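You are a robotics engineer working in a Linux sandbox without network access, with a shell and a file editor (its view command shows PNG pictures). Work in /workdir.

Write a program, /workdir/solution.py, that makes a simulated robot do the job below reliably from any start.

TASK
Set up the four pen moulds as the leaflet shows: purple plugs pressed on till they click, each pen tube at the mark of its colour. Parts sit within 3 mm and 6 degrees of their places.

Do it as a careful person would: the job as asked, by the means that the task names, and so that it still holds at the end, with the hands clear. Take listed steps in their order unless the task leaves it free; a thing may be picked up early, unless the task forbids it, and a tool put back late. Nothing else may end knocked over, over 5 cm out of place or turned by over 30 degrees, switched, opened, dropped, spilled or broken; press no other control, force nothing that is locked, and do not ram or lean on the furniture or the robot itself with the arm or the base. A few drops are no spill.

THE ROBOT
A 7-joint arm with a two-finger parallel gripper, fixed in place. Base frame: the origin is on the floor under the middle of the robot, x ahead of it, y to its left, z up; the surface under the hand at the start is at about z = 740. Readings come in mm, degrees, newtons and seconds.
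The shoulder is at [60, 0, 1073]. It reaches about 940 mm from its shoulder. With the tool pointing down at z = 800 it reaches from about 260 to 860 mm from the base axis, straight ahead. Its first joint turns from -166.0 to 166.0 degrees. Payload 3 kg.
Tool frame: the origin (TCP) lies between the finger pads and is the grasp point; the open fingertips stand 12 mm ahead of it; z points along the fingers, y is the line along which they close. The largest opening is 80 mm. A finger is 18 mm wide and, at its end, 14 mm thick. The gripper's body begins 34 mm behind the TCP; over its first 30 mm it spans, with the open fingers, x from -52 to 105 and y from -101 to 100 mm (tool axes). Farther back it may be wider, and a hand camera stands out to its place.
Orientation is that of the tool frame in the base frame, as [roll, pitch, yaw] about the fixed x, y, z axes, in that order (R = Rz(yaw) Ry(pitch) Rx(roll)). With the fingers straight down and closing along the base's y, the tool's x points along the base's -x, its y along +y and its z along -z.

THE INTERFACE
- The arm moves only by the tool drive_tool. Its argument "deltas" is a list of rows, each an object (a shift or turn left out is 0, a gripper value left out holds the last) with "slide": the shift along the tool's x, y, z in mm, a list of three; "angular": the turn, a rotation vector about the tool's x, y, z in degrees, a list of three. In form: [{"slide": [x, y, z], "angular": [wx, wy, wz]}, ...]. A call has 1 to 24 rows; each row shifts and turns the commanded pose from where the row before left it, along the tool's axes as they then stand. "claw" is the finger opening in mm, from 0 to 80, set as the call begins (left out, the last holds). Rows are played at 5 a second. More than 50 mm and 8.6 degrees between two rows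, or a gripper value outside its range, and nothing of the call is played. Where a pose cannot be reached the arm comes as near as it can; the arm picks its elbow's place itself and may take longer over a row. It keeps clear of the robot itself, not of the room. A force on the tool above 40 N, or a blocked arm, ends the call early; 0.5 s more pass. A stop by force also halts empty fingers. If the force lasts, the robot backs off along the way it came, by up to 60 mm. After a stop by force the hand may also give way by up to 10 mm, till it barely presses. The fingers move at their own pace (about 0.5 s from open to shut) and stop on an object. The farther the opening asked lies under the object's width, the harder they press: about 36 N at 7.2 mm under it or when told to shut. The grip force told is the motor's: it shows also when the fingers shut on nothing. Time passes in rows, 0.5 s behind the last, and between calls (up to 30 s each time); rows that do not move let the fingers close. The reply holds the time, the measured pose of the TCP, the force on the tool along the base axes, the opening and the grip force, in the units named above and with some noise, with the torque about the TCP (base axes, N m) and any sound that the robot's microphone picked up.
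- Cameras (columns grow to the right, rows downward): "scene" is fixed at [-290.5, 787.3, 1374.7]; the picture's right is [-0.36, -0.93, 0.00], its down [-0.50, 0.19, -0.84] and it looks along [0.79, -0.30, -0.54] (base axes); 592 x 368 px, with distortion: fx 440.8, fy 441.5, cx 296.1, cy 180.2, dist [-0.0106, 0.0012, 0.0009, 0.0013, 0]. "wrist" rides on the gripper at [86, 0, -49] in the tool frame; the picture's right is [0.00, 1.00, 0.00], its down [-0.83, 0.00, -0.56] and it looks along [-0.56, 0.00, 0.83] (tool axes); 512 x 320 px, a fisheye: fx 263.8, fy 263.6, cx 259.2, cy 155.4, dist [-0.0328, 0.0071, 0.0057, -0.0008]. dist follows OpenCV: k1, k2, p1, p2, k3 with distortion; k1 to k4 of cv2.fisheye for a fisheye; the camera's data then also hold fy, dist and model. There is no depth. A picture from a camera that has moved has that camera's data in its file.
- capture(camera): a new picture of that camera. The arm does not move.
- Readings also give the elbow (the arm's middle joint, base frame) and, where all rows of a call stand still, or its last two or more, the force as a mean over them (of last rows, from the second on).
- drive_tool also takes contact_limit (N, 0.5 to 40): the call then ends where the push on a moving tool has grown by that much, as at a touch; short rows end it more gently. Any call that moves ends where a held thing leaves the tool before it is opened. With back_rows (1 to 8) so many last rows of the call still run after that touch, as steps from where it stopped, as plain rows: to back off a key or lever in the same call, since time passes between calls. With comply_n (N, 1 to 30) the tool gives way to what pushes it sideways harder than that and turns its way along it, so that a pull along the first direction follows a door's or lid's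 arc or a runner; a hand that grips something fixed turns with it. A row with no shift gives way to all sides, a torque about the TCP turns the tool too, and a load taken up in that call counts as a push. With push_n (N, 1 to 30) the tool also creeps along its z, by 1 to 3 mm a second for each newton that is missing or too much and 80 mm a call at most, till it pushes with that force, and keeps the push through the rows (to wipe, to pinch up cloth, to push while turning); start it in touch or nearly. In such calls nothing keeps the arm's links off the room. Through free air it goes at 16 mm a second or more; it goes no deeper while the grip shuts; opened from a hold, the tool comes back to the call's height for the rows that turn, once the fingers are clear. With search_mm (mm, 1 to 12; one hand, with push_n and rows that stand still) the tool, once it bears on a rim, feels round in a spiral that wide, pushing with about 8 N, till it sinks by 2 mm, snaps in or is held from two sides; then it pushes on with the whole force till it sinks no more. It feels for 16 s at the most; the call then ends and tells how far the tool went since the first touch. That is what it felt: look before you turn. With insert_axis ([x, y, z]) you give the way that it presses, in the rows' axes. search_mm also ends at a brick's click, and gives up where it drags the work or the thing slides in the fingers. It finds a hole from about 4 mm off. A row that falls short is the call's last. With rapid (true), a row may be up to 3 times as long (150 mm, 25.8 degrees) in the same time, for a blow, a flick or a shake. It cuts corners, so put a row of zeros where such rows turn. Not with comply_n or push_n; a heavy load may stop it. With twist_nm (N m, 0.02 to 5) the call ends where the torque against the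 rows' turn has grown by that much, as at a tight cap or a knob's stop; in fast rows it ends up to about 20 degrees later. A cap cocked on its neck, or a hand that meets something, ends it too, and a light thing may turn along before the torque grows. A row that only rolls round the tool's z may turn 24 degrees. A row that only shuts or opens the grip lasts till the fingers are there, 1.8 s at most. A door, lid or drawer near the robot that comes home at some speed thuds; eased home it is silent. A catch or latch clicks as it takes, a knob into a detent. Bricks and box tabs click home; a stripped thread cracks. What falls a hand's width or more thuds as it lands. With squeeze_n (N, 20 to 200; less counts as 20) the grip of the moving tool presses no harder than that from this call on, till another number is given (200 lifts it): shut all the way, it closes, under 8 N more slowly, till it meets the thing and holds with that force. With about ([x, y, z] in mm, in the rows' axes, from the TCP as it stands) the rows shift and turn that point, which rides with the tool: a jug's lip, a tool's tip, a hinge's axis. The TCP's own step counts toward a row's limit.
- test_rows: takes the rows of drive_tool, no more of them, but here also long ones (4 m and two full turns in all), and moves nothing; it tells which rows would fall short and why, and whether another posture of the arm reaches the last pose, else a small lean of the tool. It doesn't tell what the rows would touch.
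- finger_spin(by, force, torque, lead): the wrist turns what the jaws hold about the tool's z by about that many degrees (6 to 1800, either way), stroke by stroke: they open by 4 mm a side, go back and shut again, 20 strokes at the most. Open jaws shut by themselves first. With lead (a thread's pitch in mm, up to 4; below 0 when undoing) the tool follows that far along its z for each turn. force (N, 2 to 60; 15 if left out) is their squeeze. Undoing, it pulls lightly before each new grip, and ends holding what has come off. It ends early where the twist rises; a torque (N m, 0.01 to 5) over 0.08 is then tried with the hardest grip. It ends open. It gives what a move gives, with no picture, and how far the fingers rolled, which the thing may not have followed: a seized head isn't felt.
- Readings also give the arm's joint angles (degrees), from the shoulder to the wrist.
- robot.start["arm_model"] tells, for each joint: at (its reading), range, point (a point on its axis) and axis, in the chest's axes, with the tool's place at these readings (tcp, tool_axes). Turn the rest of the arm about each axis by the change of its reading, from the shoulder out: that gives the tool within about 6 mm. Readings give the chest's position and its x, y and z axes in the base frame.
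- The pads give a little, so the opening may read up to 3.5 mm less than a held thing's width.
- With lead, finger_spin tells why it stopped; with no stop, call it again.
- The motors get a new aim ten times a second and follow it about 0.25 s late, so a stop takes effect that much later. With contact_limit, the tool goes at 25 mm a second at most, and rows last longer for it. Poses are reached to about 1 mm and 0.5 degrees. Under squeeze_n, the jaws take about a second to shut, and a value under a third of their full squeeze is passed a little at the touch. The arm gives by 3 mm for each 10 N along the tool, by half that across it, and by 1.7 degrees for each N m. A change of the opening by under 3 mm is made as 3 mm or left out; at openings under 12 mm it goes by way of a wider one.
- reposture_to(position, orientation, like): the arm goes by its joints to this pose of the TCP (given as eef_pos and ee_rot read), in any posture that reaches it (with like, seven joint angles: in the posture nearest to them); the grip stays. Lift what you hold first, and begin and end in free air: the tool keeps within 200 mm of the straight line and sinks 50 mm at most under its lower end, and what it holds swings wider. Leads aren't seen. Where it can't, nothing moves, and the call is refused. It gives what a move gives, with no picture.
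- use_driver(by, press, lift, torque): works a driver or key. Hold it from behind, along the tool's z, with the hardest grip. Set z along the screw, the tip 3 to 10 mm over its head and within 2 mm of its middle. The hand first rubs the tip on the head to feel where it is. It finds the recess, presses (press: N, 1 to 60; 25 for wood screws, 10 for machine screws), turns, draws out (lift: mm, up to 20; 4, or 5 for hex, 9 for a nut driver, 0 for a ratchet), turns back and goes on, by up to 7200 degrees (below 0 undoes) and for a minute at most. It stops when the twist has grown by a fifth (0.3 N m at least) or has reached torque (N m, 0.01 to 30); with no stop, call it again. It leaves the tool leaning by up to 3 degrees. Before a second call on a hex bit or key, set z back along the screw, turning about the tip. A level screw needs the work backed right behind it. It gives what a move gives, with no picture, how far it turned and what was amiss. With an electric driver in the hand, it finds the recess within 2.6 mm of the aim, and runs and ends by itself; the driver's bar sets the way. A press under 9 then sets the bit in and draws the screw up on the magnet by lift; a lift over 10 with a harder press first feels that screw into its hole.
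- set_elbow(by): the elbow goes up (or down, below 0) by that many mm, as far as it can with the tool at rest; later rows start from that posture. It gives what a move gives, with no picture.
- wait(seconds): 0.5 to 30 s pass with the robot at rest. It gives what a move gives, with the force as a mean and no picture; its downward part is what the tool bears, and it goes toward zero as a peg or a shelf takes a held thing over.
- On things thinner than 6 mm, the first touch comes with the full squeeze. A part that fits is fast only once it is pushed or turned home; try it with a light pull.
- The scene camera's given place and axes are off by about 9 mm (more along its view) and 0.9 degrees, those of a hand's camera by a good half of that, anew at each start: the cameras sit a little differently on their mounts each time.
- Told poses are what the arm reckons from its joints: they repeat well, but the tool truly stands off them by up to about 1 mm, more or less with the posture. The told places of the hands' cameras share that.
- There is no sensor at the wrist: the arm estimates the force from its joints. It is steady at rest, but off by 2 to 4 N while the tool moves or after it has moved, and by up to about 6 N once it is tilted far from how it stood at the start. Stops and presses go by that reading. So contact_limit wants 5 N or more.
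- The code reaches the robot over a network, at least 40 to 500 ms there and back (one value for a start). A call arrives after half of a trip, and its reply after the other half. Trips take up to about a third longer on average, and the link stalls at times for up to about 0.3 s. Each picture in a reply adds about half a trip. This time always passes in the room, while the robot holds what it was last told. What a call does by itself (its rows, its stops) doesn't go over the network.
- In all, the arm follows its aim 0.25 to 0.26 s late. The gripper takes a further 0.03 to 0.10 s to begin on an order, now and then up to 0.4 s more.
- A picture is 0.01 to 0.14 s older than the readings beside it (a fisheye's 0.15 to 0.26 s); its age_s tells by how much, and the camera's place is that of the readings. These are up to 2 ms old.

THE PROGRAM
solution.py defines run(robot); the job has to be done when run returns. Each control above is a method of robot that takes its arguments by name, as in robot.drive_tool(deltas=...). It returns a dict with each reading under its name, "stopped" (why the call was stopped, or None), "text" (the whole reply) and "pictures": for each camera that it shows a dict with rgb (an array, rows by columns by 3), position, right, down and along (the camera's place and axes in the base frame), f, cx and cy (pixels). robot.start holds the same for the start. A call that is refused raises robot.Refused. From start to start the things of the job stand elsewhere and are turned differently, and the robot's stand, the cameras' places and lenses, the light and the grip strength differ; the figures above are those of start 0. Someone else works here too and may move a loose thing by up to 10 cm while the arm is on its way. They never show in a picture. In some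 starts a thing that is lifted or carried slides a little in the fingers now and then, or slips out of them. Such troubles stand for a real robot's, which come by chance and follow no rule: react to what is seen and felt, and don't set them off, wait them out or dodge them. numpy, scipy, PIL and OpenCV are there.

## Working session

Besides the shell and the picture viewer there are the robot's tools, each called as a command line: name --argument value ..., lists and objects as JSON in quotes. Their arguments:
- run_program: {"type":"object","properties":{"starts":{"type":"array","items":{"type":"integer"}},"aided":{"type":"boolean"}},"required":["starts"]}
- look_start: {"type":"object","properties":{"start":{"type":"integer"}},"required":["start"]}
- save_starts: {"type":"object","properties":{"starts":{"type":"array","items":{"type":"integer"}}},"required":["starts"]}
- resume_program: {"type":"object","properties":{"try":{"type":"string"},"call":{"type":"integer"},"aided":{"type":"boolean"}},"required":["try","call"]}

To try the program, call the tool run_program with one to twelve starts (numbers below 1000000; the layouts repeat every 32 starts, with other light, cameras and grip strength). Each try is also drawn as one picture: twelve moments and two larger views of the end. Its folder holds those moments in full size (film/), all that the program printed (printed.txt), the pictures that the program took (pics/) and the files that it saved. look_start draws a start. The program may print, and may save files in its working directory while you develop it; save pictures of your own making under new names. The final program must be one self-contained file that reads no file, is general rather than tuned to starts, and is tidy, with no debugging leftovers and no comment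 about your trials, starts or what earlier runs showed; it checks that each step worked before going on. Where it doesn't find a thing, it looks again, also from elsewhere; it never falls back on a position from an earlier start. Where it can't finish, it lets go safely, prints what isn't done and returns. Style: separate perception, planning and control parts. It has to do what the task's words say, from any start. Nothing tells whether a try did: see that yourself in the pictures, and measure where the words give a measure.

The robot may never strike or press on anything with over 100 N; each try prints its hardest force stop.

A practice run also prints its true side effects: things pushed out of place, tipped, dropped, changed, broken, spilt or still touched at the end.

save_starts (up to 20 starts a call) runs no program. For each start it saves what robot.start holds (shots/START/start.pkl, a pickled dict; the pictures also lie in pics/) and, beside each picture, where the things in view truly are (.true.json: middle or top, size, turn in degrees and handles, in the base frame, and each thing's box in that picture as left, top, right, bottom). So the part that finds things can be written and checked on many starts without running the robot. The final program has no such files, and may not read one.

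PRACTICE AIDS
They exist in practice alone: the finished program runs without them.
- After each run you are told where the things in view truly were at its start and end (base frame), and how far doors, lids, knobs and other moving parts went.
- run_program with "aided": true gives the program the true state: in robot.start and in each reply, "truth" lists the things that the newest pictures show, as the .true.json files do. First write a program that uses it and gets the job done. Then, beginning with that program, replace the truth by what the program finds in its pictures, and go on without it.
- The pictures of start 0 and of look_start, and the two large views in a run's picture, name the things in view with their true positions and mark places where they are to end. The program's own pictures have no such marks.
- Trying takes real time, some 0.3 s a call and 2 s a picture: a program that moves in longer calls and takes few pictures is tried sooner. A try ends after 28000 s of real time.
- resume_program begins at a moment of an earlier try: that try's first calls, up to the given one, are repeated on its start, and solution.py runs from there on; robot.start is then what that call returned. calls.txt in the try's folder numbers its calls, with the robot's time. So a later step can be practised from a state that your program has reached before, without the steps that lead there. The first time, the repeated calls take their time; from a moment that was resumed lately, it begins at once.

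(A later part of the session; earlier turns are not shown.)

```bash
cd /workdir && cat src/f_room.py; sed -n 1,300p src/g_plan.py
```

```text
# ======================================================================================================
# Planning: room for the hand
# ======================================================================================================

def box_surface(low, high, spacing):
    sides = [np.linspace(a, b, int((b - a) / spacing) + 2) for a, b in zip(low, high)]
    points = np.array(list(itertools.product(*sides)))
    return points[(np.isclose(points, low) | np.isclose(points, high)).any(1)]


HAND_BOXES = [((-23, -105, -62), (23, 105, -32)), ((-30, -105, -107), (30, 105, -62)),      # the body
              ((-55, -47, -86), (-27, 47, -43)),                                            # the box on its back
              ((73, -17, -79), (113, 17, -39)), ((28, -16, -97), (76, 16, -62)),            # the camera
              ((-47, -47, -260), (47, 47, -107)), ((-30, -98, -165), (30, -47, -110))]      # the last link
HAND_BODY = np.vstack([box_surface(low, high, 9.0 if high[2] > -100 else 16.0) for low, high in HAND_BOXES])
BALL = unit(box_surface((-1, -1, -1), (1, 1, 0.2), 0.6))


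@functools.lru_cache(None)
def hand_points(width, opening):
    """Points on the hand, with the room that its fingers sweep between two gaps."""
    fingers = []
    for z in np.r_[np.arange(-32, 0, 4.0), np.arange(0, FINGERTIP + 1, 2.0)]:
        thick, half = np.interp(z, (-27, -10), (26, 14)), np.interp(z, (-27, -10), (11, FINGER_HALF))
        layer = box_surface((-half, width / 2, -1), (half, opening / 2 + thick, 1), 3.5 if z > -1 else 5.0)
        fingers.append(layer[layer[:, 2] == (1 if z == FINGERTIP else 0) if z > -1 else layer[:, 2] == 1])
        fingers[-1][:, 2] = z
    fingers = np.vstack(fingers)
    return np.vstack([fingers, fingers * (1, -1, 1), HAND_BODY])


def meets_hand(points):
    """Whether any of the points, in the tool's frame, touches the hand's body."""
    return any(((points > np.array(low) - 2) & (points < np.array(high) + 2)).all(1).any() for low, high in HAND_BOXES)


class Obstacles:
    """Height maps of the scene, grown by several margins. A tighter fit costs more."""

    MARGINS = ((1.2, 1.5), (3.5, 0.5), (6.0, 0.15), (12.0, 0.0))

    def __init__(self, scene, around=None, skip=()):
        self.scene = scene
        if around is None:
            self.grid = scene.room
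        else:
            middle = np.round(scene.board.to_local(around)[:2] / 1.25) * 1.25 + 0.625
            self.grid = Grid(scene.board, middle - 350, middle + 350, 1.25)
        cells = self.grid.points()
        ground = scene.ground(cells).astype(np.float32)
        things = np.where(scene.fixtures[scene.grid.index(cells)] & (ground < scene.board.p[2] + 1),
                          scene.board.p[2] + FIXTURE_HEIGHT, scene.clutter[scene.room.index(cells)]).astype(np.float32)
        solids = [(part.shape, part.pose) for part in scene.parts if part not in skip]
        solids += [(PIN, scene.pin(k).shifted(PIN.half * UP)) for k in range(4) if not scene.stack(k)]
        feelers = [pose.to_world(shape.feelers) for shape, pose in solids]
        self.parts = spatial.cKDTree(np.vstack([scene.base.p] + feelers))
        for shape, pose in solids:
            points = pose.to_world(shape.surface(1.2))
            np.maximum.at(things, self.grid.index(points), points[:, 2])
        self.maps, grown = [], 0
        for margin, _ in self.MARGINS:
            cells = max(int(np.ceil(margin / self.grid.cell)) - grown, 0)
            disc = cv2.getStructuringElement(cv2.MORPH_ELLIPSE, (2 * cells + 1,) * 2) if cells > 1 else np.ones((3, 3))
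            if cells:
                ground, things, grown = cv2.dilate(ground, disc), cv2.dilate(things, disc), grown + cells
            self.maps.append(np.maximum(ground + 0.5, things + 0.7 * margin))

    def cost(self, points):
        """For each row of points, the cost of its tightest fit; infinite where it collides."""
        height, cells = points[..., 2], self.grid.index(points)
        cost = np.full(len(points), np.inf)
        for heights, (_, price) in zip(self.maps, self.MARGINS):
            cost[(height >= heights[cells]).all(1)] = price
        board = self.scene.board
        beyond = np.abs((points - board.p) @ board.R[:, 1]).max(1) > BOARD_HALF[1] + ELBOW_ROOM
        return np.where(beyond, np.inf, cost)

    def hand_cost(self, poses, points):
        return np.concatenate([self.cost(np.array([pose.to_world(points) for pose in poses[i:i + 200]]))
                               for i in range(0, len(poses), 200)])

    def arm_room(self, balls):
        """How far the arm stays from the parts, for each row of its balls."""
        return (self.parts.query(balls)[0] - ARM_RADII).min(1)

    def arm_cost(self, balls):
        """The robot may hold its elbow a little otherwise than planned, so the arm wants more room than the hand."""
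        room = self.arm_room(balls)
        skin = balls[:, :, None] + (ARM_RADII[:, None, None] + 8) * BALL
        nearness = np.where(room > 2, np.interp(room, (2, 20, 45), (2, 0.5, 0)), np.inf)
        return self.cost(skin.reshape(len(balls), -1, 3)) + nearness


# ======================================================================================================
# Planning: grips, places and routes
# ======================================================================================================

TRAVEL_HEIGHT = 148.0       # of the hand's lowest point over the table: above a finished mould
LEAST_BITE = 3.5            # how far the fingertips reach past a part's axis, so as not to squeeze it out
GRIP_WIDTH = {"plug": 34.0, "tube": 15.0, "stopper": 15.0, "sleeve": 29.6}
GRIP_STRETCH = {"plug": (22.5, 34.0), "tube": (0, 60.0), "stopper": (0, 13.2), "sleeve": (0, 80.0)}
GRIP_DEPTHS = {"plug": (28.2,), "tube": (5, 12, 20, 29), "stopper": (-1, 5, 8, 11), "sleeve": (4, 11, 22, 36)}


@dataclass(eq=False)
class Grip:
    """How a part sits between the fingers: `held` is its pose in the tool's frame."""
    kind: str
    held: Pose
    width: float
    cost: float = 0.0
    can_mount: bool = True

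    @property
    def slant(self):
        """The angle from the fingers to the part's foot, about the line along which they close."""
        return float(np.degrees(np.arctan2(self.held.axis[0], -self.held.axis[2])))

    @property
    def least_gap(self):
        """The narrowest that the fingers shut on it: the rubber parts give a long way."""
        return self.width * (0.53 if self.kind in ("plug", "stopper") else 0.75)

    def points(self):
        return self.held.to_world(SHAPES[self.kind].skin)

    def outline(self):
        """Points on the hand and on the part, with some room for it to slide."""
        return np.vstack([hand_points(self.width, self.width + 10), self.points, self.points - 10 * self.held.axis])

    def with_part_at(self, held):
        """The same grip with the part elsewhere in the hand; the pads keep it between them and square."""
        R = turn([0, np.degrees(np.arctan2(held.axis[0], held.axis[2])), 0])
        return Grip(self.kind, Pose(held.p * (1, 0, 1), R), self.width, self.cost, self.can_mount)

    def tool_for(self, tool, target):
        """The pose of the tool, as like `tool` as can be, that has the held part at the target."""
        return (tool @ self.held).laid_on(target) @ self.held.inverse()

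    @property
    def stops_short(self):
        """How far above its seat a stopper is let go, so that the fingers stay above the tube."""
        if self.kind != "stopper":
            return 0.0
        tips = self.held.to_local([(x, 0, FINGERTIP) for x in (-FINGER_HALF, FINGER_HALF)])[:, 2]
        return max(SHAPES["stopper"].half - STOPPER_HEAD.length + 1.5 - tips.min(), 0.0)


def held_pose(shape, slant, below_top, ahead):
    """A part whose axis crosses the tool's z `ahead` of the TCP, `below_top` under the part's top."""
    R = turn([0, 180 - slant, 0])
    return Pose(ahead * UP - (shape.half - below_top) * R[:, 2], R)


@functools.lru_cache(None)
def make_grip(kind, slant, below_top, ahead):
    """The grip with its cost, or None where the pads hold too little or the part meets the hand."""
    shape = SHAPES[kind]
    grip = Grip(kind, held_pose(shape, slant, below_top, ahead), GRIP_WIDTH[kind], can_mount=kind != "plug")
    line = grip.held.to_world(np.outer(shape.half - np.arange(*GRIP_STRETCH[kind], 0.5), UP))
    padded = line[(np.abs(line[:, 0]) < FINGER_HALF) & (line[:, 2] > PAD_BACK) & (line[:, 2] < FINGERTIP), 2]
    touch = 0.5 * len(padded)
    if touch < 5.5 or padded.min() > FINGERTIP - LEAST_BITE or meets_hand(grip.points):
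        return None
    grip.cost = (0.03 * max(13 - touch, 0) + 0.1 * max(9 - touch, 0) + 0.05 * grip.stops_short
                 + 0.002 * abs(below_top - 14))
    grip.can_mount &= grip.stops_short < 6.5
    return grip


# A plug is pressed on through the fingertips, which stand on its flange and hold its step.
PRESSING_GRIP = Grip("plug", held_pose(SHAPES["plug"], 0, 10.2, 0), 24.0)


@dataclass
class Reach:
    """A pose of the tool with the pose above it from which it is reached, and the joints up there."""
    pose: Pose
    above: Pose
    joints: np.ndarray
    opening: float
    cost: float


@dataclass
class Task:
    """Take `part` and mount it at `station`; with no station, set it down where it is handier."""
    part: Part
    grip: Grip
    pick: Reach
    station: int
    place: Reach

    @property
    def cost(self):
        return self.grip.cost + self.pick.cost + self.place.cost


@dataclass
class Nudge:
    """Push `part` over the ground by `shift`, with the outside of the fingers."""
    part: Part
    start: Reach
    shift: np.ndarray
    cost: float
    station = None


class Planner:
    """Till the scene is known, it plans for an empty room."""

    def __init__(self, kinematics):
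        self.kinematics, self.scene = kinematics, None
        self.failures = []      # poses of the tool at which a step went wrong

    def raised(self, pose, points, joints=None):
        """The pose, lifted if need be till all the points are at travelling height; given its joints, the wrist too."""
        table, lowest = self.scene.table if self.scene else TABLE_HEIGHT, pose.to_world(points)[:, 2].min()
        if joints is not None:
            lowest = min(lowest, (self.kinematics.balls(joints)[0, :, 2] - ARM_RADII).min())
        return pose.shifted(max(table + TRAVEL_HEIGHT - lowest, 0) * UP)

    def reaches(self, poses, grips, obstacles, extra=0.0, most=120):
        """For each pose of the tool and its grip a Reach, or None where the arm or the room forbid it."""
        leans = np.array([angle_between(pose.axis, -UP) for pose in poses])
        costs, openings = np.full(len(poses), np.inf), np.zeros(len(poses))
        widths = np.array([grip.width for grip in grips])
        for width, (spare, price) in itertools.product(np.unique(widths), ((10, 0.0), (6, 0.35))):
            rows = np.flatnonzero((widths == width) & (costs > price))
            if len(rows):
                opening = width + (min(spare, 8) if width == PRESSING_GRIP.width else spare)
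                cost = price + obstacles.hand_cost([poses[i] for i in rows], hand_points(width, opening))
                better = cost < costs[rows]
                costs[rows[better]], openings[rows[better]] = cost[better], opening
        costs += extra + 0.5 * (leans / 55) ** 2 + 0.002 * leans
        for failure in self.failures:
            costs += [0.5 * ((failure.R * pose.R).sum() > 2.8 and np.linalg.norm(failure.p - pose.p) < 20)
                      for pose in poses]
        result, order = [None] * len(poses), np.argsort(costs)[:np.isfinite(costs).sum()]
        for first in range(0, len(order), most):
            rows = order[first:first + most]
            low, low_ok = self.kinematics.solve([poses[i] for i in rows])
            above = [self.raised(poses[i], grips[i].outline, joints) for i, joints in zip(rows, low)]
            above = [pose.shifted(max(poses[i].p[2] + 30 - pose.p[2], 0) * UP) for i, pose in zip(rows, above)]
            high, high_ok = self.kinematics.solve(above, low)
            total = costs[rows] + self.kinematics.strain(low) + obstacles.arm_cost(self.kinematics.balls(low))
            for n in np.flatnonzero(low_ok & high_ok & np.isfinite(total)):
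                result[rows[n]] = Reach(poses[rows[n]], above[n], high[n], openings[rows[n]], total[n])
            if sum(reach is not None for reach in result) > most / 2:
                break
        return result

    def arm_fits(self, pose, joints, part):
        """Whether the arm, going on from its present posture, stays clear of the other parts at a pose."""
        balls = self.kinematics.balls(self.kinematics.solve([pose], joints, False)[0])
        return Obstacles(self.scene, skip=[part]).arm_room(balls)[0] > -3

    # ---- taking a part -------------------------------------------------------------------------------

    def grips(self, part):
        """Poses of the tool, with their grips, from which the fingers could close on a part."""
        shape, upright = part.shape, abs(part.pose.axis[2]) > 0.97
        spins = np.arange(0, 360, 15.0) if upright else np.add.outer((0, 180), (0, -12, 12, -24, 24)).ravel()
        slants = (0, -15, 15, -30, 30, -45, 45) if upright else np.arange(-135, 136, 7.5)
        if upright and part.pose.axis[2] < 0 and not shape.bore:
            slants = (180, -165, 165, -150, 150, -135, 135)
        for axis, spin in itertools.product([part.pose.axis, -part.pose.axis][:1 + bool(shape.bore)], spins):
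            bearing = np.degrees(np.arctan2(axis[1], axis[0])) if not upright else self.scene.board.heading
            level = frame_along(axis) @ turn((bearing + spin) * UP)
            frame = Pose(part.pose.p, level)
            if part.kind == "plug" and part.tilt < 50:
                yield frame @ PRESSING_GRIP.held.inverse(), PRESSING_GRIP
            for slant in slants:
                R = level @ turn([0, slant - 180, 0])
                if R[2, 2] > -0.45:
                    continue
                for below_top in GRIP_DEPTHS[part.kind]:
                    spot = part.pose.p + (shape.half - below_top) * axis
                    floor = (shape.feelers @ part.pose.R.T)[:, 2].min() + part.pose.p[2]
                    corner = FINGER_HALF * abs(R[2, 0]) + (GRIP_WIDTH[part.kind] / 2 + 19) * abs(R[2, 1])
                    least = FINGERTIP + (spot[2] - floor - 1.3 - corner) / R[2, 2]
                    ahead = max(np.ceil(2 * least) / 2, 0.0 if slant == 0 else 3.0)
                    grip = make_grip(part.kind, slant, below_top, ahead) if ahead < 16 else None
                    if grip:
                        yield frame @ grip.held.inverse(), grip

    def picks(self, part, skip=(), near=None, mounting=False):
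        """The best way to reach the part with each grip, the cheapest first."""
        options = [(pose, grip) for pose, grip in self.grips(part) if grip.can_mount or not mounting]
        if not options:
            return []
        poses, grips = zip(*options)
        extra = np.array([0.3 * abs(pose.R[2, 1]) * (grip is not PRESSING_GRIP) for pose, grip in options])
        if near is not None:
            extra += [0.3 * min(np.linalg.norm(rotvec_of(near.R.T @ pose.R)) / 40, 1.5) for pose in poses]
        prior = np.array([grip.cost + mounting * 0.5 * (grip.slant / 55) ** 2 for grip in grips])
        best = {}
        for grip, reach in zip(grips, self.reaches(poses, grips, Obstacles(self.scene, part.pose.p, [part, *skip]),
                                                   extra + prior)):
            if reach and (grip not in best or reach.cost < best[grip].cost):
                best[grip] = reach
        ranked = sorted(best.items(), key=lambda item: item[1].cost)
        for grip, reach in ranked:
            reach.cost -= prior[grips.index(grip)]
        return ranked

    def with_room(self, part, pose, grip, opening):
        """The pose, lifted a little if the open hand needs that; None if there is no room for it."""
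        poses = [pose.shifted(lift * UP) for lift in (0, 0.7, 1.4, 2.1)]
        free = np.isfinite(Obstacles(self.scene, pose.p, [part]).hand_cost(poses, hand_points(grip.width, opening)))
        return poses[free.argmax()] if free.any() else None

    def just_above(self, part, pose):
        """The pose, lifted till the fingertips are clear of the part's top."""
        top = part.pose.to_world(part.shape.feelers)[:, 2].max()
        tips = pose.to_world(box_corners((-FINGER_HALF, -30, 0), (FINGER_HALF, 30, FINGERTIP)))[:, 2].min()
        return pose.shifted((top + 16 - tips) * UP)

    # ---- putting it somewhere ------------------------------------------------------------------------

    def mounting(self, grip, station, obstacles):
        """The best way to hold a gripped part at its seat, or None."""
        seat = self.scene.seat(grip.kind, station).shifted(grip.stops_short * self.scene.base.axis)
        poses = [seat.nudged(np.r_[np.zeros(5), spin]) @ grip.held.inverse() for spin in np.arange(0, 360, 15.0)]
        radial = unit(seat.p * (1, 1, 0))
        extra = np.array([0.03 * (1 - abs(pose.R[:, 1] @ self.scene.base.R[:, 1])) + 0.03 * (pose.R[:, 0] @ radial)
                          for pose in poses])
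        return min(filter(None, self.reaches(poses, [grip] * len(poses), obstacles, extra)),
                   key=lambda reach: reach.cost, default=None)

    def around_station(self, station, skip):
        return Obstacles(self.scene, self.scene.pin(station).p, [*skip, *self.scene.stack(station).values()])

    def free_spots(self, part, away_from=None):
        """Places on and just before the board with room around them, the handiest first."""
        scene = self.scene
        spots = scene.board.to_world([(x, y, 0) for x in (-155, -45, 0, 45) for y in range(-360, 361, 40)])
        spots[:, 2] = scene.ground(spots)
        disc = np.array([(r * np.cos(a), r * np.sin(a), 0) for r in (15, 30, 44) for a in np.arange(0, 6.28, 0.3)])
        level = (scene.ground(spots[:, None] + disc) == spots[:, 2:]).all(1) & (spots[:, 2] < scene.board.p[2] + 1)
        pegs = scene.fixtures[scene.grid.index(spots[:, None] + disc)].any(1)
        others = np.array([other.pose.p for other in scene.parts if other is not part] + [scene.base.p])
        room = np.linalg.norm((spots[:, None] - others)[..., :2], axis=2).min(1)
        costs = np.abs(np.linalg.norm(spots[:, :2], axis=1) - 560) / 250 + np.maximum(150 - room, 0) / 60
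        costs += (0.5 if part.shape.clear and part.tilt > 45 else -0.3) * (spots[:, 2] > scene.table + 1)
        if away_from is not None:
            costs += np.maximum(260 - np.linalg.norm((spots - away_from)[:, :2], axis=1), 0) / 40
        return [spots[i] for i in np.argsort(costs) if level[i] and not pegs[i] and room[i] > 60]

    def setting_down(self, part, grip, spot, obstacles):
        """The best way to leave a gripped part at a spot: a plug as upright as can be, else top to the robot."""
        if part.kind == "plug":
            tilts = {tilt: (tilt / 40) ** 2 for tilt in range(-48, 49, 8)}
        elif part.tilt < 20 or part.shape.bore and part.tilt > 160:
            tilts = {0: 0.0}
        else:
            tilts = {sign * tilt: abs(tilt - 90) / 20 for sign in (-1, 1) for tilt in (70, 90, 110, 125)}
        tilts = {part.tilt: 5.0, -part.tilt: 5.0, **tilts}
        poses, extra = [], []
        for tilt, heading in itertools.product(tilts, np.arange(0, 360, 30.0)):
            lean = (tilt - grip.slant + 180) % 360 - 180
            if abs(lean) > 70:
                continue
            R = hand_axes(heading, lean)
            points = part.shape.feelers @ (R @ grip.held.R).T
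            pose = Pose(spot + (0.3 - points[:, 2].min()) * UP - R @ grip.held.p, R)
            tips = pose.to_world([(x, 0, FINGERTIP) for x in (-FINGER_HALF, FINGER_HALF)])[:, 2].min()
            poses.append(pose.shifted(max(spot[2] + 1.3 - tips, 0) * UP))
            outward = (R @ grip.held.axis) @ unit(spot * (1, 1, 0))
            extra.append(tilts[tilt] + 0.8 * (part.kind != "plug" and abs(tilt) > 45) * (1 + outward))
        reaches = self.reaches(poses, [grip] * len(poses), obstacles, np.array(extra)) if poses else []
        return min(filter(None, reaches), key=lambda reach: reach.cost, default=None)

    # ---- whole tasks ---------------------------------------------------------------------------------

    def stations_for(self, part):
        scene = self.scene
        ready = [k for k in range(4) if len(scene.stack(k)) == ORDER.index(part.kind)]
        return [k for k in ready if part.kind != "tube" or k == part.colour]

    def mount_task(self, part, skip=(), near=None, stations=None):
        """The best way to take a part straight to its seat, or None."""
        picks = self.picks(part, skip, near, mounting=True)
        for station in (stations or self.stations_for(part)) if picks else ():
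            obstacles, tasks = self.around_station(station, [part, *skip]), []
            for grip, pick in picks[:25]:
                place = self.mounting(grip, station, obstacles)
                if place:
                    tasks.append(Task(part, grip, pick, station, place))
```

```bash
cd /workdir && sed -n 300,470p src/g_plan.py; cat src/i_look.py
```

```text
                    tasks.append(Task(part, grip, pick, station, place))
                if len(tasks) == 4 or tasks and tasks[0].cost < 0.3:
                    break
            if tasks:
                return min(tasks, key=lambda task: task.cost)
        return None

    def move_task(self, part, near=None, away_from=None, skip=()):
        """The best way to take a part and set it down again where it is easier to take or out of the way."""
        picks = self.picks(part, skip, near)
        if part.tilt > 100 and not part.shape.bore:
            picks = sorted(picks, key=lambda item: item[1].cost + abs(item[0].slant) / 20)
        for spot in self.free_spots(part, away_from)[:4] if picks else ():
            obstacles = Obstacles(self.scene, spot, [part])
            tasks = [Task(part, grip, pick, None, self.setting_down(part, grip, spot, obstacles))
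                     for grip, pick in picks[:7]]
            tasks = [task for task in tasks if task.place]
            if tasks:
                return min(tasks, key=lambda task: task.cost)
        return None

    def nudges(self, part, heading, obstacles):
        """The best way to push a part toward a heading, for each of several lengths that there is room for."""
        way, side = turn(heading * UP).T[:2]
        body, poses, extra = part.shape.feelers @ part.pose.R.T, [], []
        fingers = hand_points(0.0, 10.0)[:-len(HAND_BODY)]
        for turned, lean, roll, aside in itertools.product(range(0, 360, 30), (0, -20, 20, -40, 40, 55), (0, -16, 16),
                                                           (0, -4, 4)):
            R = hand_axes(heading + turned, lean) @ turn([roll, 0, 0])
            tips = fingers @ R.T
            tips = tips[tips[:, 2] < tips[:, 2].min() + np.ptp(body[:, 2])]
            low = tips[tips[:, 2] < tips[:, 2].min() + part.shape.radius]
            front = low[low @ way > (low @ way).max() - 3].mean(0)
            p = part.pose.p + ((body @ way).min() - (tips @ way).max() - 4) * way + (aside - front @ side) * side
            lowest = max(self.scene.ground(p + low).max(), part.pose.p[2] + body[:, 2].min()) + 2.5
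            if lowest < part.pose.p[2] + 0.3 * part.shape.radius:
                poses.append(Pose(np.r_[p[:2], lowest - tips[:, 2].min()], R))
                extra.append(abs(aside) / 20 + abs(lean) / 100 + abs(roll) / 50 + 0.4 * bool(turned % 90))
        grips = [Grip(part.kind, pose.inverse() @ part.pose, 0.0) for pose in poses]
        starts = [start for grip, start in zip(grips, self.reaches(poses, grips, obstacles, np.array(extra)))
                  if start and not meets_hand(grip.points)] if poses else []
        shifts = np.outer(np.arange(5, 121, 5), way)
        core = part.pose.to_world(0.75 * part.shape.probes / (1, 1, 0.75)) + shifts[:, None]
        blocked = np.where(np.isfinite(obstacles.cost(core)), 0, np.inf)
        best = {}
        for start in sorted(starts, key=lambda start: start.cost)[:6]:
            path = [start.pose.shifted(shift) for shift in shifts]
            costs = obstacles.hand_cost(path, hand_points(0.0, start.opening))
            for i, cost in enumerate(start.cost + np.maximum.accumulate(costs + blocked)):
                if i in (2, 4, 9, 15, 23) and cost < (best[i].cost if i in best else np.inf):
                    best[i] = Nudge(part, start, shifts[i], cost)
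        return list(best.values())

    def awkwardness(self, point):
        """How far in all a place is too near the moulds, too near the clutter, and too far from the robot."""
        scene = self.scene
        x, y, _ = scene.base.to_local(point)
        from_moulds = np.hypot(max(abs(x) - BASE_HALF[0], 0), y - PIN_Y)
        from_clutter = np.linalg.norm((scene.room.points()[scene.clutter > 0] - point)[:, :2], axis=1).min(initial=999)
        return np.maximum((200 - from_moulds, 130 - from_clutter, np.hypot(*point[:2]) - 780), 0).sum()

    def nudging_task(self, part):
        """Push a part that the hand cannot get round to where it can, or at least to a less awkward place."""
        scene, obstacles = self.scene, Obstacles(self.scene, part.pose.p, [part])
        rolls = part.shape.bore and 45 < part.tilt < 135
        first = np.degrees(np.arctan2(part.pose.axis[1], part.pose.axis[0])) if rolls else scene.base.heading
        options = [nudge for heading in first + np.arange(0, 360, 90 if rolls else 45)
                   for nudge in self.nudges(part, heading, obstacles)]
        best = None
        for nudge in sorted(options, key=lambda nudge: nudge.cost + np.linalg.norm(nudge.shift) / 200):
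            end = part.pose.shifted(nudge.shift)
            end.p = scene.settled(part.shape, end.p, end.R)
            near_edge = scene.board.to_local(end.p)[0] < WORK_AREA[0][0] + 70
            if best and nudge.cost > best.cost or near_edge and nudge.shift @ scene.board.R[:, 0] < 0:
                continue
            gain = self.awkwardness(part.pose.p) - self.awkwardness(end.p)
            picks = self.picks(Part(part.kind, end, part.colour), [part])
            nudge.cost += np.linalg.norm(nudge.shift) / 200 + 0.6 * (abs(end.p[2] - part.pose.p[2]) > 3)
            nudge.cost += picks[0][1].cost if picks else 6 - gain / 30
            if (picks or gain > 10) and (best is None or nudge.cost < best.cost):
                best = nudge
        return best

    def unblocking_task(self, part):
        """Set aside a loose part that stands in the way of this one."""
        others = [other for other in self.scene.loose() if other is not part]
        wanted = self.mount_task(part, others) or self.move_task(part, skip=others)
        if wanted is None:
            return None
        for reach in (wanted.pick, wanted.place):
            hand = reach.pose.to_world(np.vstack([hand_points(wanted.grip.width, reach.opening), wanted.grip.points]))
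            gaps = [np.linalg.norm(hand[:, None] - other.pose.to_world(other.shape.probes), axis=2).min()
                    for other in others]
            for gap, other in sorted(zip(gaps, others), key=lambda item: item[0]):
                task = gap < 14 and (self.move_task(other, away_from=reach.pose.p) or self.nudging_task(other))
                if task:
                    return task
        return None

    def next_task(self, parts, near=None):
        """The easiest of the parts to mount; failing that, a move that makes one of them easier.
        With `near`, grips are preferred for which the tool is turned like that."""
        best = None
        for part in sorted(parts, key=lambda part: (part.score < 0.5, 20 < part.tilt < 160, -part.pose.p[2] // 6,
                                                    np.linalg.norm(part.pose.p[:2]))):
            task = self.mount_task(part, near=near)
            if task and (best is None or task.cost < best.cost):
                best = task
            if best and best.cost < (0.4 if best.part.tilt < 20 else 1.3):
                break
        if best and best.cost < 3.0:
            return best
        moves = (self.move_task(part, near) for part in parts if part.moves < 3)
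        for task in itertools.chain(moves, map(self.unblocking_task, parts)):
            if task and (best is None or isinstance(task, Task) and task.pick.cost < 1.5):
                return task
        return best or next(filter(None, map(self.nudging_task, parts)), None)

    # ---- looking and travelling ----------------------------------------------------------------------

    def travel_cost(self):
        """A function that gives the cost of each pose, with its joints, for a hand with these points."""
        if self.scene is None:
            return lambda poses, joints, points: np.zeros(len(poses))
        obstacles = Obstacles(self.scene)
        return lambda poses, joints, points: (obstacles.hand_cost(poses, points)
                                              + obstacles.arm_cost(self.kinematics.balls(joints)))

    def viewpoints(self, poses, points):
        """For each wished pose the nearest one, to or from the robot, that is high enough and can be reached."""
        cost_of, result = self.travel_cost(), []
        for pose in poses:
            pose = self.raised(pose, points)
            tries = [pose.shifted(-pull * unit(pose.p * (1, 1, 0))) for pull in (*range(0, 301, 25), -25, -50, -75)]
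            joints, ok = self.kinematics.solve(tries)
            ok &= (self.kinematics.strain(joints) < 0.2) & (cost_of(tries, joints, points) < 0.7)
            if ok.any():
                result.append((tries[ok.argmax()], joints[ok.argmax()]))
        return result

    def route(self, start, goal, points):
        """Poses at travelling height from one set of joint angles to another, round or over the room's things."""
        cost_of, best = self.travel_cost(), None
        middle = (start + goal) / 2
        drawn_in = [np.r_[middle[0], middle[1] - pull, middle[2], min(middle[3] + pull, 150), middle[4:]]
                    for pull in (15, 30, 45)]
        for via in [middle] + drawn_in:
            count = int(np.abs(np.array([via - start, goal - via])).max() / 6) + 1
            joints = np.vstack([np.linspace(start, via, count + 1), np.linspace(via, goal, count + 1)[1:]])
            places = zip(*self.kinematics.forward(joints)[:2])
            poses = [self.raised(Pose(*place), points, q) for place, q in zip(places, joints)]
            lifts = [0] + [max(10 - self.scene.over_clutter(pose.to_world(points)), 0) if self.scene else 0
                           for pose in poses[1:-1]] + [0]
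            lifts = ndimage.maximum_filter1d(lifts, 3)
            used = np.flatnonzero(np.r_[lifts[0], np.ones(len(poses) - 2), lifts[-1]])
            poses = [poses[i].shifted(lifts[i] * UP) for i in used]
            costs = cost_of(poses, self.kinematics.solve(poses, joints[used], False)[0], points)
            cost = np.minimum(costs, 10).mean() + lifts.max() / 100
            if best is None or cost < best[0] - 0.1:
                best = (cost, poses)
            if cost < 0.35:
                break
        return best[1]


# ======================================================================================================
# Control: looking about
# ======================================================================================================

# Poses of the tool over the board: x, y, z, heading and lean.
NEAR_ROW = [(-150, y, 220, 0, -15) for y in (400, 200, 0, -200, -400)]
FAR_ROW = [(60, -370, 225, 0, -12), (20, -280, 210, -80, 0), (60, -160, 225, 0, -12), (60, 60, 225, 0, -12),
           (60, 300, 225, 0, -12), (0, 320, 210, 80, 0)]
SIDE_ROWS = [(-110, y, 210, heading, 0) for heading, ys in ((60, (380, 140, -100, -340)), (-60, (-380, -140, 100, 340)))
             for y in ys]

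# Views of a point: heading from the robot's bearing to it, lean and the camera's distance.
ALL_ROUND = [(110, 0, 220), (90, -25, 220), (50, 10, 230), (0, -25, 210), (0, 15, 250), (-50, 10, 230),
             (-80, -25, 220), (-90, 0, 220)]
THREE_SIDES = [(55, 0, 230), (0, -15, 230), (-55, 0, 230)]
TWO_SIDES = [(35, 10, 200), (-35, 10, 200)]


class Lookout:
    """Carries the hand's camera about and keeps the scene up to date."""

    def __init__(self, arm, planner):
        self.arm, self.planner = arm, planner

    @property
    def scene(self):
        return self.planner.scene

    def tour(self, poses, **options):
        """A picture from each pose, beginning at the nearer end."""
        stops = self.planner.viewpoints(poses, self.arm.outline)
        if stops and np.abs(stops[-1][1] - self.arm.joints).sum() < np.abs(stops[0][1] - self.arm.joints).sum():
            stops.reverse()
        views = []
        for pose, joints in stops:
            try:
                self.arm.travel(pose, joints, **options)
            except Trouble:
                continue
            views.append(self.arm.look())
        if not views:
            raise Trouble("there is nowhere to look from")
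        return views

    def sweep(self, board, stops):
        return self.tour([Pose(board.to_world(stop[:3]), hand_axes(board.heading + stop[3], stop[4]))
                          for stop in stops], claw=80)

    def circle(self, point, angles, **options):
        bearing = np.degrees(np.arctan2(point[1], point[0]))
        return self.tour([self.arm.looking_at(point, bearing + heading, lean, distance)
                          for heading, lean, distance in angles], **options)

    def find_scene(self):
        """Find the board, the base and the parts, and calibrate the hand's camera on the way."""
        height = TABLE_HEIGHT + BOARD_HEIGHT
        board = find_board([View(self.arm.robot.capture(camera="scene")["pictures"]["scene"], Calibration())], height)
        views = self.sweep(board, NEAR_ROW)
        views += self.sweep(find_board(views, height), FAR_ROW)
        board = find_board(views, height)
        base = find_base(board, views)
        if base is None:
            raise Trouble("the base is not to be seen")
        base, fit = calibrate(base, self.circle(base.p, ALL_ROUND), views)
        if fit.support < BASE_SUPPORT:
            self.arm.calibration = Calibration()
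            raise Trouble("the base is not seen clearly")
        self.planner.scene = Scene(fit_board(board, views)[0], base, views)
        self._take_stock(views)

    def survey(self):
        """Look over the whole work place again."""
        views = self.sweep(self.scene.board, NEAR_ROW + FAR_ROW)
        self.scene.board = fit_board(self.scene.board, views, (3, 3, 0, 0, 0, 0.5), (6, 3, 2))[0]
        self.check_base(views)
        self._take_stock(views)

    def _take_stock(self, views):
        """Find all loose parts; where one is missing or unclear, look from the sides as well."""
        scene = self.scene
        mounted, loose = scene.mounted(), find_all_loose(scene, views)
        if len(mounted) + sum(part.score > SURE_SCORE for part in loose) < 4 * len(ORDER):
            scene.parts = mounted + loose
            scene.map_clutter(views)
            views = views + self.sweep(scene.board, SIDE_ROWS)
            loose = find_all_loose(scene, views)
        scene.parts = mounted + loose
        scene.map_clutter(views)

    def check_base(self, views):
        """Follow the base where it has rocked or shifted; search for it where it is gone."""
        scene = self.scene
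        base, fit = refit_base(scene, scene.base, views)
        if fit.support < BASE_SUPPORT:
            views = self.circle(scene.base.p, THREE_SIDES)
            base = find_base(scene.board, views)
            if base is not None:
                scene.move_base(base)
                base, fit = refit_base(scene, base, self.circle(base.p, THREE_SIDES), 2.5)
        if fit.support < BASE_SUPPORT:
            raise Trouble("the base is not to be seen")
        scene.move_base(base)

    def locate(self, part):
        """Look for a loose part around its last place, from several sides. Gives the score of what is found."""
        scene = self.scene
        views = self.circle(np.r_[part.pose.p[:2], scene.board.p[2]], THREE_SIDES, claw=80)
        pose, score = find_again(scene, views, part, 130.0)
        if score > LEAST_SCORE:
            part.pose, part.score, part.seen_near = pose, score, True
        return score

    def inspect(self, part):
        """How far above its seat a mounted part stands; None if it is not there."""
        height = height_over_seat(self.scene, [self.arm.look()], part)
        for angles in (TWO_SIDES, THREE_SIDES):
            if height is not None and height < SEATED:
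                break
            views = self.circle(part.pose.p, angles)
            self.check_base(views)
            height = height_over_seat(self.scene, views, part)
        return height

    def doubtful(self, parts):
        """Those of the mounted parts that a look round the base does not show on their seats."""
        views = self.circle(self.scene.base.p + 40 * UP, THREE_SIDES, claw=80)
        self.check_base(views)
        heights = [height_over_seat(self.scene, views, part) for part in parts]
        return [part for part, height in zip(parts, heights) if height is None or height > SEATED]
```

```bash
cd /workdir && cat src/j_hand.py src/k_job.py; cat t76.py
```

```text
# ======================================================================================================
# Control: taking, mounting and setting down
# ======================================================================================================

# Where to try a part that meets a rim: along the hand's line of sight, where the eye is least sure, and across.
PECKS = [(0, 0), (-2, 0), (2, 0), (0, 2), (0, -2), (-4, 0), (4, 0), (-3, 3), (3, -3), (3, 3), (-3, -3)]
PUSH = {"plug": 30.0, "tube": 11.0, "stopper": 11.0, "sleeve": 11.0}        # N
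PAST_RIM = {"plug": -np.inf, "tube": 8.5, "stopper": 6.0, "sleeve": 40.0}   # this near its seat, a part stays on
ROCKING = 16.0      # how far a base that overhangs the board may give


class Hand:
    """Carries out the planner's tasks, checking each step by eye and by touch."""

    def __init__(self, arm, planner, lookout):
        self.arm, self.planner, self.lookout = arm, planner, lookout
        self.studied = {}       # a part that was looked at but not touched, with the pictures of it

    @property
    def scene(self):
        return self.planner.scene

    def take(self, task):
        """Grip the task's part and lift it. False if a close look shows that another plan is needed."""
        arm, part, pick, grip = self.arm, task.part, task.pick, task.grip
        views, self.studied = self.studied.get(part, []), {}
        self._go_above(part, pick, claw=float(pick.opening))
        views.append(arm.look())
        arm.lower(self.planner.just_above(part, pick.pose))
        views.append(arm.look())
        seen, score = find_again(self.scene, views, part, 20.0)
        if score < LEAST_SCORE / 2 or not shows(self.scene, views[-1], part, seen):
            raise Trouble(f"the {part} is not where it was")
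        part.pose, part.score = seen, score
        if part.shape.bore and seen.axis @ (pick.pose @ grip.held).axis < 0:
            seen = seen.nudged(np.array([0, 0, 0, 180, 0, 0]))
        planned = grip.tool_for(pick.pose, seen)
        goal = self.planner.with_room(part, planned, grip, pick.opening) if planned.near(pick.pose, 10, 12) else None
        if goal is None:
            self.studied = {part: views}
            return False
        arm.settle(self.planner.just_above(part, goal))
        arm.feel(goal, pace=3.0)
        if not arm.pose.near(goal, 3.0, 2.0):
            raise Trouble(f"the fingers do not get round the {part}")
        if not arm.close_on(grip.with_part_at(arm.pose.inverse() @ seen)):
            arm.open_to(pick.opening)
            raise Trouble(f"the fingers have missed the {part}")
        arm.rise()
        return True

    def watch_hold(self, taken):
        """Correct the grip by how far the part has slid since it was `taken`. Gives a picture with the part
        left out, and whether it was seen to be held well."""
        arm, view = self.arm, self.arm.look()
        squash = arm.gap / taken.width if arm.gap < 0.8 * taken.width else 1.0
        slide = slide_in_hand(SHAPES[taken.kind], taken.held, view, squash) if arm.gap > taken.least_gap else None
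        if slide is not None:
            arm.grip = taken.with_part_at(taken.held.shifted(-slide * taken.held.axis))
        view.hide(silhouette(view, [Part(taken.kind, view.tool @ arm.grip.held)], 2.0))
        return view, slide is not None

    def mount(self, part, station):
        """Put the held part on its seat and let go."""
        arm, pecks, base_checked = self.arm, PECKS[:5], False
        for _ in range(3):
            place = self._go_to_station(part, station, arm.grip)
            goal = self._line_up(part, station, place.pose, base_checked)
            base_checked = goal is None
            if goal is None:
                self.lookout.check_base(self.lookout.circle(self.scene.base.p, THREE_SIDES))
            elif self._insert(part.kind, goal, pecks):
                part.station, part.pose = station, self.scene.seat(part.kind, station)
                arm.open_to(place.opening)
                arm.rise()
                return
            elif pecks is PECKS:
                break
            else:
                pecks = PECKS
        raise Trouble(f"the {part} does not go on")

    def reseat(self, part, height):
        """Take hold of a part on its mould, and put it on again if it stands high. False if none is there."""
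        arm = self.arm
        grip = PRESSING_GRIP if part.kind == "plug" else make_grip(part.kind, 0, GRIP_DEPTHS[part.kind][1], 0.0)
        place = self._go_to_station(part, part.station, grip)
        arm.open_to(place.opening)
        arm.lower(place.pose.shifted(height * self.scene.base.axis))
        there = arm.close_on(grip)
        if there and height > SEATED:
            station, part.station = part.station, None
            if not self._insert(part.kind, place.pose, PECKS):
                raise Trouble(f"the {part} does not go on")
            part.station = station
        arm.open_to(place.opening)
        arm.rise()
        return there

    def _go_above(self, part, reach, **options):
        self.arm.travel(reach.above, reach.joints, **options)
        if not self.planner.arm_fits(reach.pose, self.arm.joints, part):
            self.planner.failures.append(reach.pose)
            raise Trouble("the forearm would touch a part")

    def _go_to_station(self, part, station, grip):
        place = self.planner.mounting(grip, station, self.planner.around_station(station, [part]))
        if place is None:
            raise Trouble(f"the {part} cannot be mounted as it is held")
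        self._go_above(part, place)
        return place

    def _line_up(self, part, station, goal, base_checked):
        """Come down till the held part is just over its place. Gives the tool's pose with the part seated,
        or None if the base has to be looked for."""
        arm, scene, taken, doubts = self.arm, self.scene, self.arm.grip, 0
        for step in range(5):
            view, held_well = self.watch_hold(taken)
            doubts = 0 if held_well else doubts + 1
            if doubts > 1 and part.moves < 3:
                raise Trouble(f"the {part} has swung round in the fingers")
            if not follow_base(scene, view) and not base_checked:
                return None
            seat = scene.seat(part.kind, station)
            last, goal = goal, arm.grip.tool_for(goal, seat.shifted(arm.grip.stops_short * seat.axis))
            if step and doubts != 1 and goal.near(last, 1.5, 1.5):
                return goal
            hover = ENTRY[part.kind] - arm.grip.stops_short + (35 if doubts == 1 else 10)
            arm.move(goal.shifted(hover * seat.axis), pace=10.0, contact_limit=TOUCH)
        raise Trouble(f"the {part} does not keep still over its place")

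    def _insert(self, kind, goal, pecks):
        """Lower the part to its seat, trying round about where it meets a rim. A plug has to click.
        True if the part is on."""
        arm, axis, sideways = self.arm, self.scene.base.axis, goal.R[:, 1]
        short, clicks = arm.grip.stops_short, arm.clicks
        clear, tries = ENTRY[kind] - short + 3.5, []
        for along, across in pecks:
            target = goal.shifted(along * np.cross(sideways, axis) + across * sideways)
            left = self._peck(kind, target, clear)
            if arm.clicks > clicks if kind == "plug" else left < max(4.5 - short, 2):
                return True
            tries.append((left, target))
            clear = left + 15
            arm.move(target.shifted(clear * axis), pace=5.0)
        # A part that has slid in the fingers is home before the tool is: leave it where it went deepest.
        left, target = min(tries, key=lambda item: item[0])
        return left + short < PAST_RIM[kind] and self._peck(kind, target, clear) + short < PAST_RIM[kind]

    def _peck(self, kind, target, clear):
        """Come down from `clear` above the target and press. Gives how far short of it the tool has stopped."""
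        arm, axis = self.arm, self.scene.base.axis
        if arm.feel(target.shifted(clear * axis), pace=5.0):
            arm.settle(target.shifted(clear * axis))
        idle = arm.force
        arm.feel(target.shifted(-0.5 * axis))
        left = (arm.pose.p - target.p) @ axis
        if kind == "plug":
            arm.push(axis, left + ROCKING, PUSH[kind], idle)
        elif left > 2.5:
            arm.push(axis, left - 1.5, PUSH[kind], idle)
        left = (arm.pose.p - target.p) @ axis
        arm.ease_off(axis)
        return left

    def set_down(self, part, place=None):
        """Leave the held part at the planned place, or at any free one."""
        arm, planner = self.arm, self.planner
        for spot in [] if place else planner.free_spots(part)[:8]:
            place = place or planner.setting_down(part, arm.grip, spot, Obstacles(self.scene, spot, [part]))
        if place is None:
            raise Trouble(f"there is nowhere to leave the {part}")
        self._go_above(part, place)
        arm.move(place.pose.shifted(15 * UP), pace=10.0, contact_limit=TOUCH)
        if not arm.stopped:
            arm.feel(place.pose)
        arm.ease_off(UP)
        part.pose, part.moves = arm.pose @ arm.grip.held, part.moves + 1
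        arm.open_to(place.opening)
        arm.rise()

    def nudge(self, task):
        """Put the nearly shut fingers down beside a part and push it along."""
        arm, start = self.arm, task.start
        self._go_above(task.part, start, claw=float(start.opening))
        arm.settle(self.planner.just_above(task.part, start.pose))
        arm.feel(start.pose, pace=3.0)
        if not arm.pose.near(start.pose, 3.0, 2.0):
            raise Trouble(f"the fingers do not get down beside the {task.part}")
        way = unit(task.shift)
        arm.move(start.pose.shifted(task.shift + 4 * way), pace=4.0, contact_limit=1.5 * TOUCH)
        task.part.pose = task.part.pose.shifted(arm.pose.p - start.pose.p - 4 * way)
        arm.move(arm.aim.shifted(-3 * way), pace=3.0)
        arm.rise()

    def let_go(self):
        """Lower what is held till it touches whatever is below, and leave it there."""
        arm = self.arm
        lowest = arm.pose.to_world(arm.outline)[:, 2].min()
        arm.feel(arm.pose.shifted((self.scene.table - lowest) * UP), pace=5.0)
        arm.ease_off(UP)
        arm.open_to(arm.grip.width + 10)


# ======================================================================================================
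# The job
# ======================================================================================================

MOST_STEPS = 120
MOST_SETBACKS = 8       # in a row, with nothing mounted in between


class Job:
    def __init__(self, robot):
        self.planner = Planner(Kinematics(robot.start))
        self.arm = Arm(robot, self.planner)
        self.lookout = Lookout(self.arm, self.planner)
        self.hand = Hand(self.arm, self.planner, self.lookout)
        self.part = None        # the part being handled
        self.reviewed = 0       # how many of the leaflet's steps are done and checked
        self.unconfirmed = []   # mounted parts that could not be seen to be home

    @property
    def scene(self):
        return self.planner.scene

    def work(self):
        setbacks = 0
        for _ in range(MOST_STEPS):
            try:
                if self.scene is None:
                    self.lookout.find_scene()
                elif self.part:
                    self.recover()
                elif self.reviewed < self.scene.layers():
                    self.review()
                elif self.reviewed == len(ORDER):
                    return
                elif self.step(ORDER[self.reviewed]):
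                    setbacks = 0
            except Trouble as trouble:
                print(f"Setback: {trouble}.")
                self.planner.failures.append(self.arm.pose)
                setbacks += 1
                if setbacks > MOST_SETBACKS:
                    return

    def step(self, kind):
        """Mount one part of a sort, or prepare for that. True if a part was mounted."""
        parts = [part for part in self.scene.loose() if part.kind == kind]
        task = self.planner.next_task(parts, self.arm.pose if self.hand.studied else None)
        unsure = [part for part in parts if not part.seen_near]
        if unsure and (task is None or task.station is None):
            if min([self.lookout.locate(part) for part in unsure]) < LEAST_SCORE:
                self.lookout.survey()
                raise Trouble(f"a {kind} is not where it was")
            return False
        if task is None:
            self.lookout.survey()
            raise Trouble(f"no {kind} could be taken")
        self.part = task.part
        if isinstance(task, Nudge):
            self.hand.nudge(task)
        elif not self.hand.take(task):
            self.part = None
        elif task.station is None:
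            self.hand.set_down(task.part, task.place)
        else:
            self.hand.mount(task.part, task.station)
            self.confirm(task.part)
        return task.part.station is not None

    def confirm(self, part):
        """See that a mounted part is on its seat; where it is not seen so, take hold of it and put it right.
        A plug that has clicked only has to be there. True if the part is known to be home."""
        self.part = part
        height = self.lookout.inspect(part)
        if height is None or height > SEATED and part.kind != "plug":
            if not self.hand.reseat(part, height or 0.0):
                part.station = None
                raise Trouble(f"the {part} has not stayed at its place")
            height = self.lookout.inspect(part)
        self.part = None
        return part.kind == "plug" or height is not None and height <= SEATED

    def review(self):
        """Check a whole step of the leaflet before the next one is begun."""
        parts = [part for part in self.scene.mounted() if part.kind == ORDER[self.reviewed]]
        self.unconfirmed += [part for part in self.lookout.doubtful(parts) if not self.confirm(part)]
        self.reviewed += 1

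    def recover(self):
        """Put down what is held, and find out where the base and the part last handled have got to."""
        self.arm.rise()
        if self.arm.grip:
            self.hand.set_down(self.part)
        part, self.part = self.part, None
        if part.station is None and self.lookout.locate(part) < SURE_SCORE:
            self.lookout.survey()

    def finish(self):
        """Let go, take the hand clear and tell what is left undone."""
        for action in (lambda: self.hand.set_down(self.part), self.hand.let_go):
            with contextlib.suppress(Trouble):
                if self.arm.grip:
                    action()
        with contextlib.suppress(Trouble):
            self.arm.rise()
        left = [f"{COLOURS[station]} mould: {kind}" for kind in ORDER for station in range(4)
                if self.scene is None or kind not in self.scene.stack(station)]
        left += [f"{COLOURS[part.station]} mould: {part.kind} not seen to be home" for part in self.unconfirmed]
        print("Not done: " + "; ".join(left) if left else "All four moulds are set up.")


def run(robot):
    job = Job(robot)
    try:
        job.work()
    except Exception as error:      # whatever has gone wrong, the hand still has to let go and come clear
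        print(f"Stopped: {error}.")
    job.finish()
from t41 import *
import dev
_fl=find_leaflet; G={}
def spy(g,f): G['r']=_fl(g,f); return G['r']
dev.find_leaflet=spy
ims=[]
for r in sys.argv[1:]:
    d=pickle.load(open('runs/%s/data.pkl'%r,'rb')); n=min(j for j,o in enumerate(d['views']) if o['name']!='tour')
    d,view,sc,P=full(r,n); V=[view(i) for i in range(n-8)]; foot,m=G['r']; foot=foot.shifted(-12*UP)
    def model(x):
        ys=np.linspace(-200,200,50); s=np.linspace(8,140,16); up=np.array([np.sin(np.radians(26.6+x[6])),0,np.cos(np.radians(26.6+x[6]))]); h=210+x[7]
        pts=np.vstack([np.c_[0*ys,ys,0*ys]]+[np.outer(s,up)+(0,k*h,0) for k in (-1,1)]); tan=np.vstack([np.tile([0,1.,0],(50,1)),np.tile(up,(32,1))])
        F=foot.nudged(x[:6]); return F.to_world(pts),tan@F.R.T
    def contour(x,v,full):
        p,t=model(x); return p,t,np.linalg.norm(p-v.camera.p,axis=1)<480
    fit=fit_edges(contour,V,(4,4,2,0,0,1,4,3),(7,5,3,2,2),contrast=0.1)
    print(r,'match %.2f'%m,sc.board.to_local(foot.p).round(),fit.x,'%.2f'%fit.support,fit.count)
    for i in (8,): ims.append(cv2.resize(show(V[i],model(fit.x)[0],s=2),(640,400),interpolation=cv2.INTER_AREA))
grid(ims[:4],2)
```

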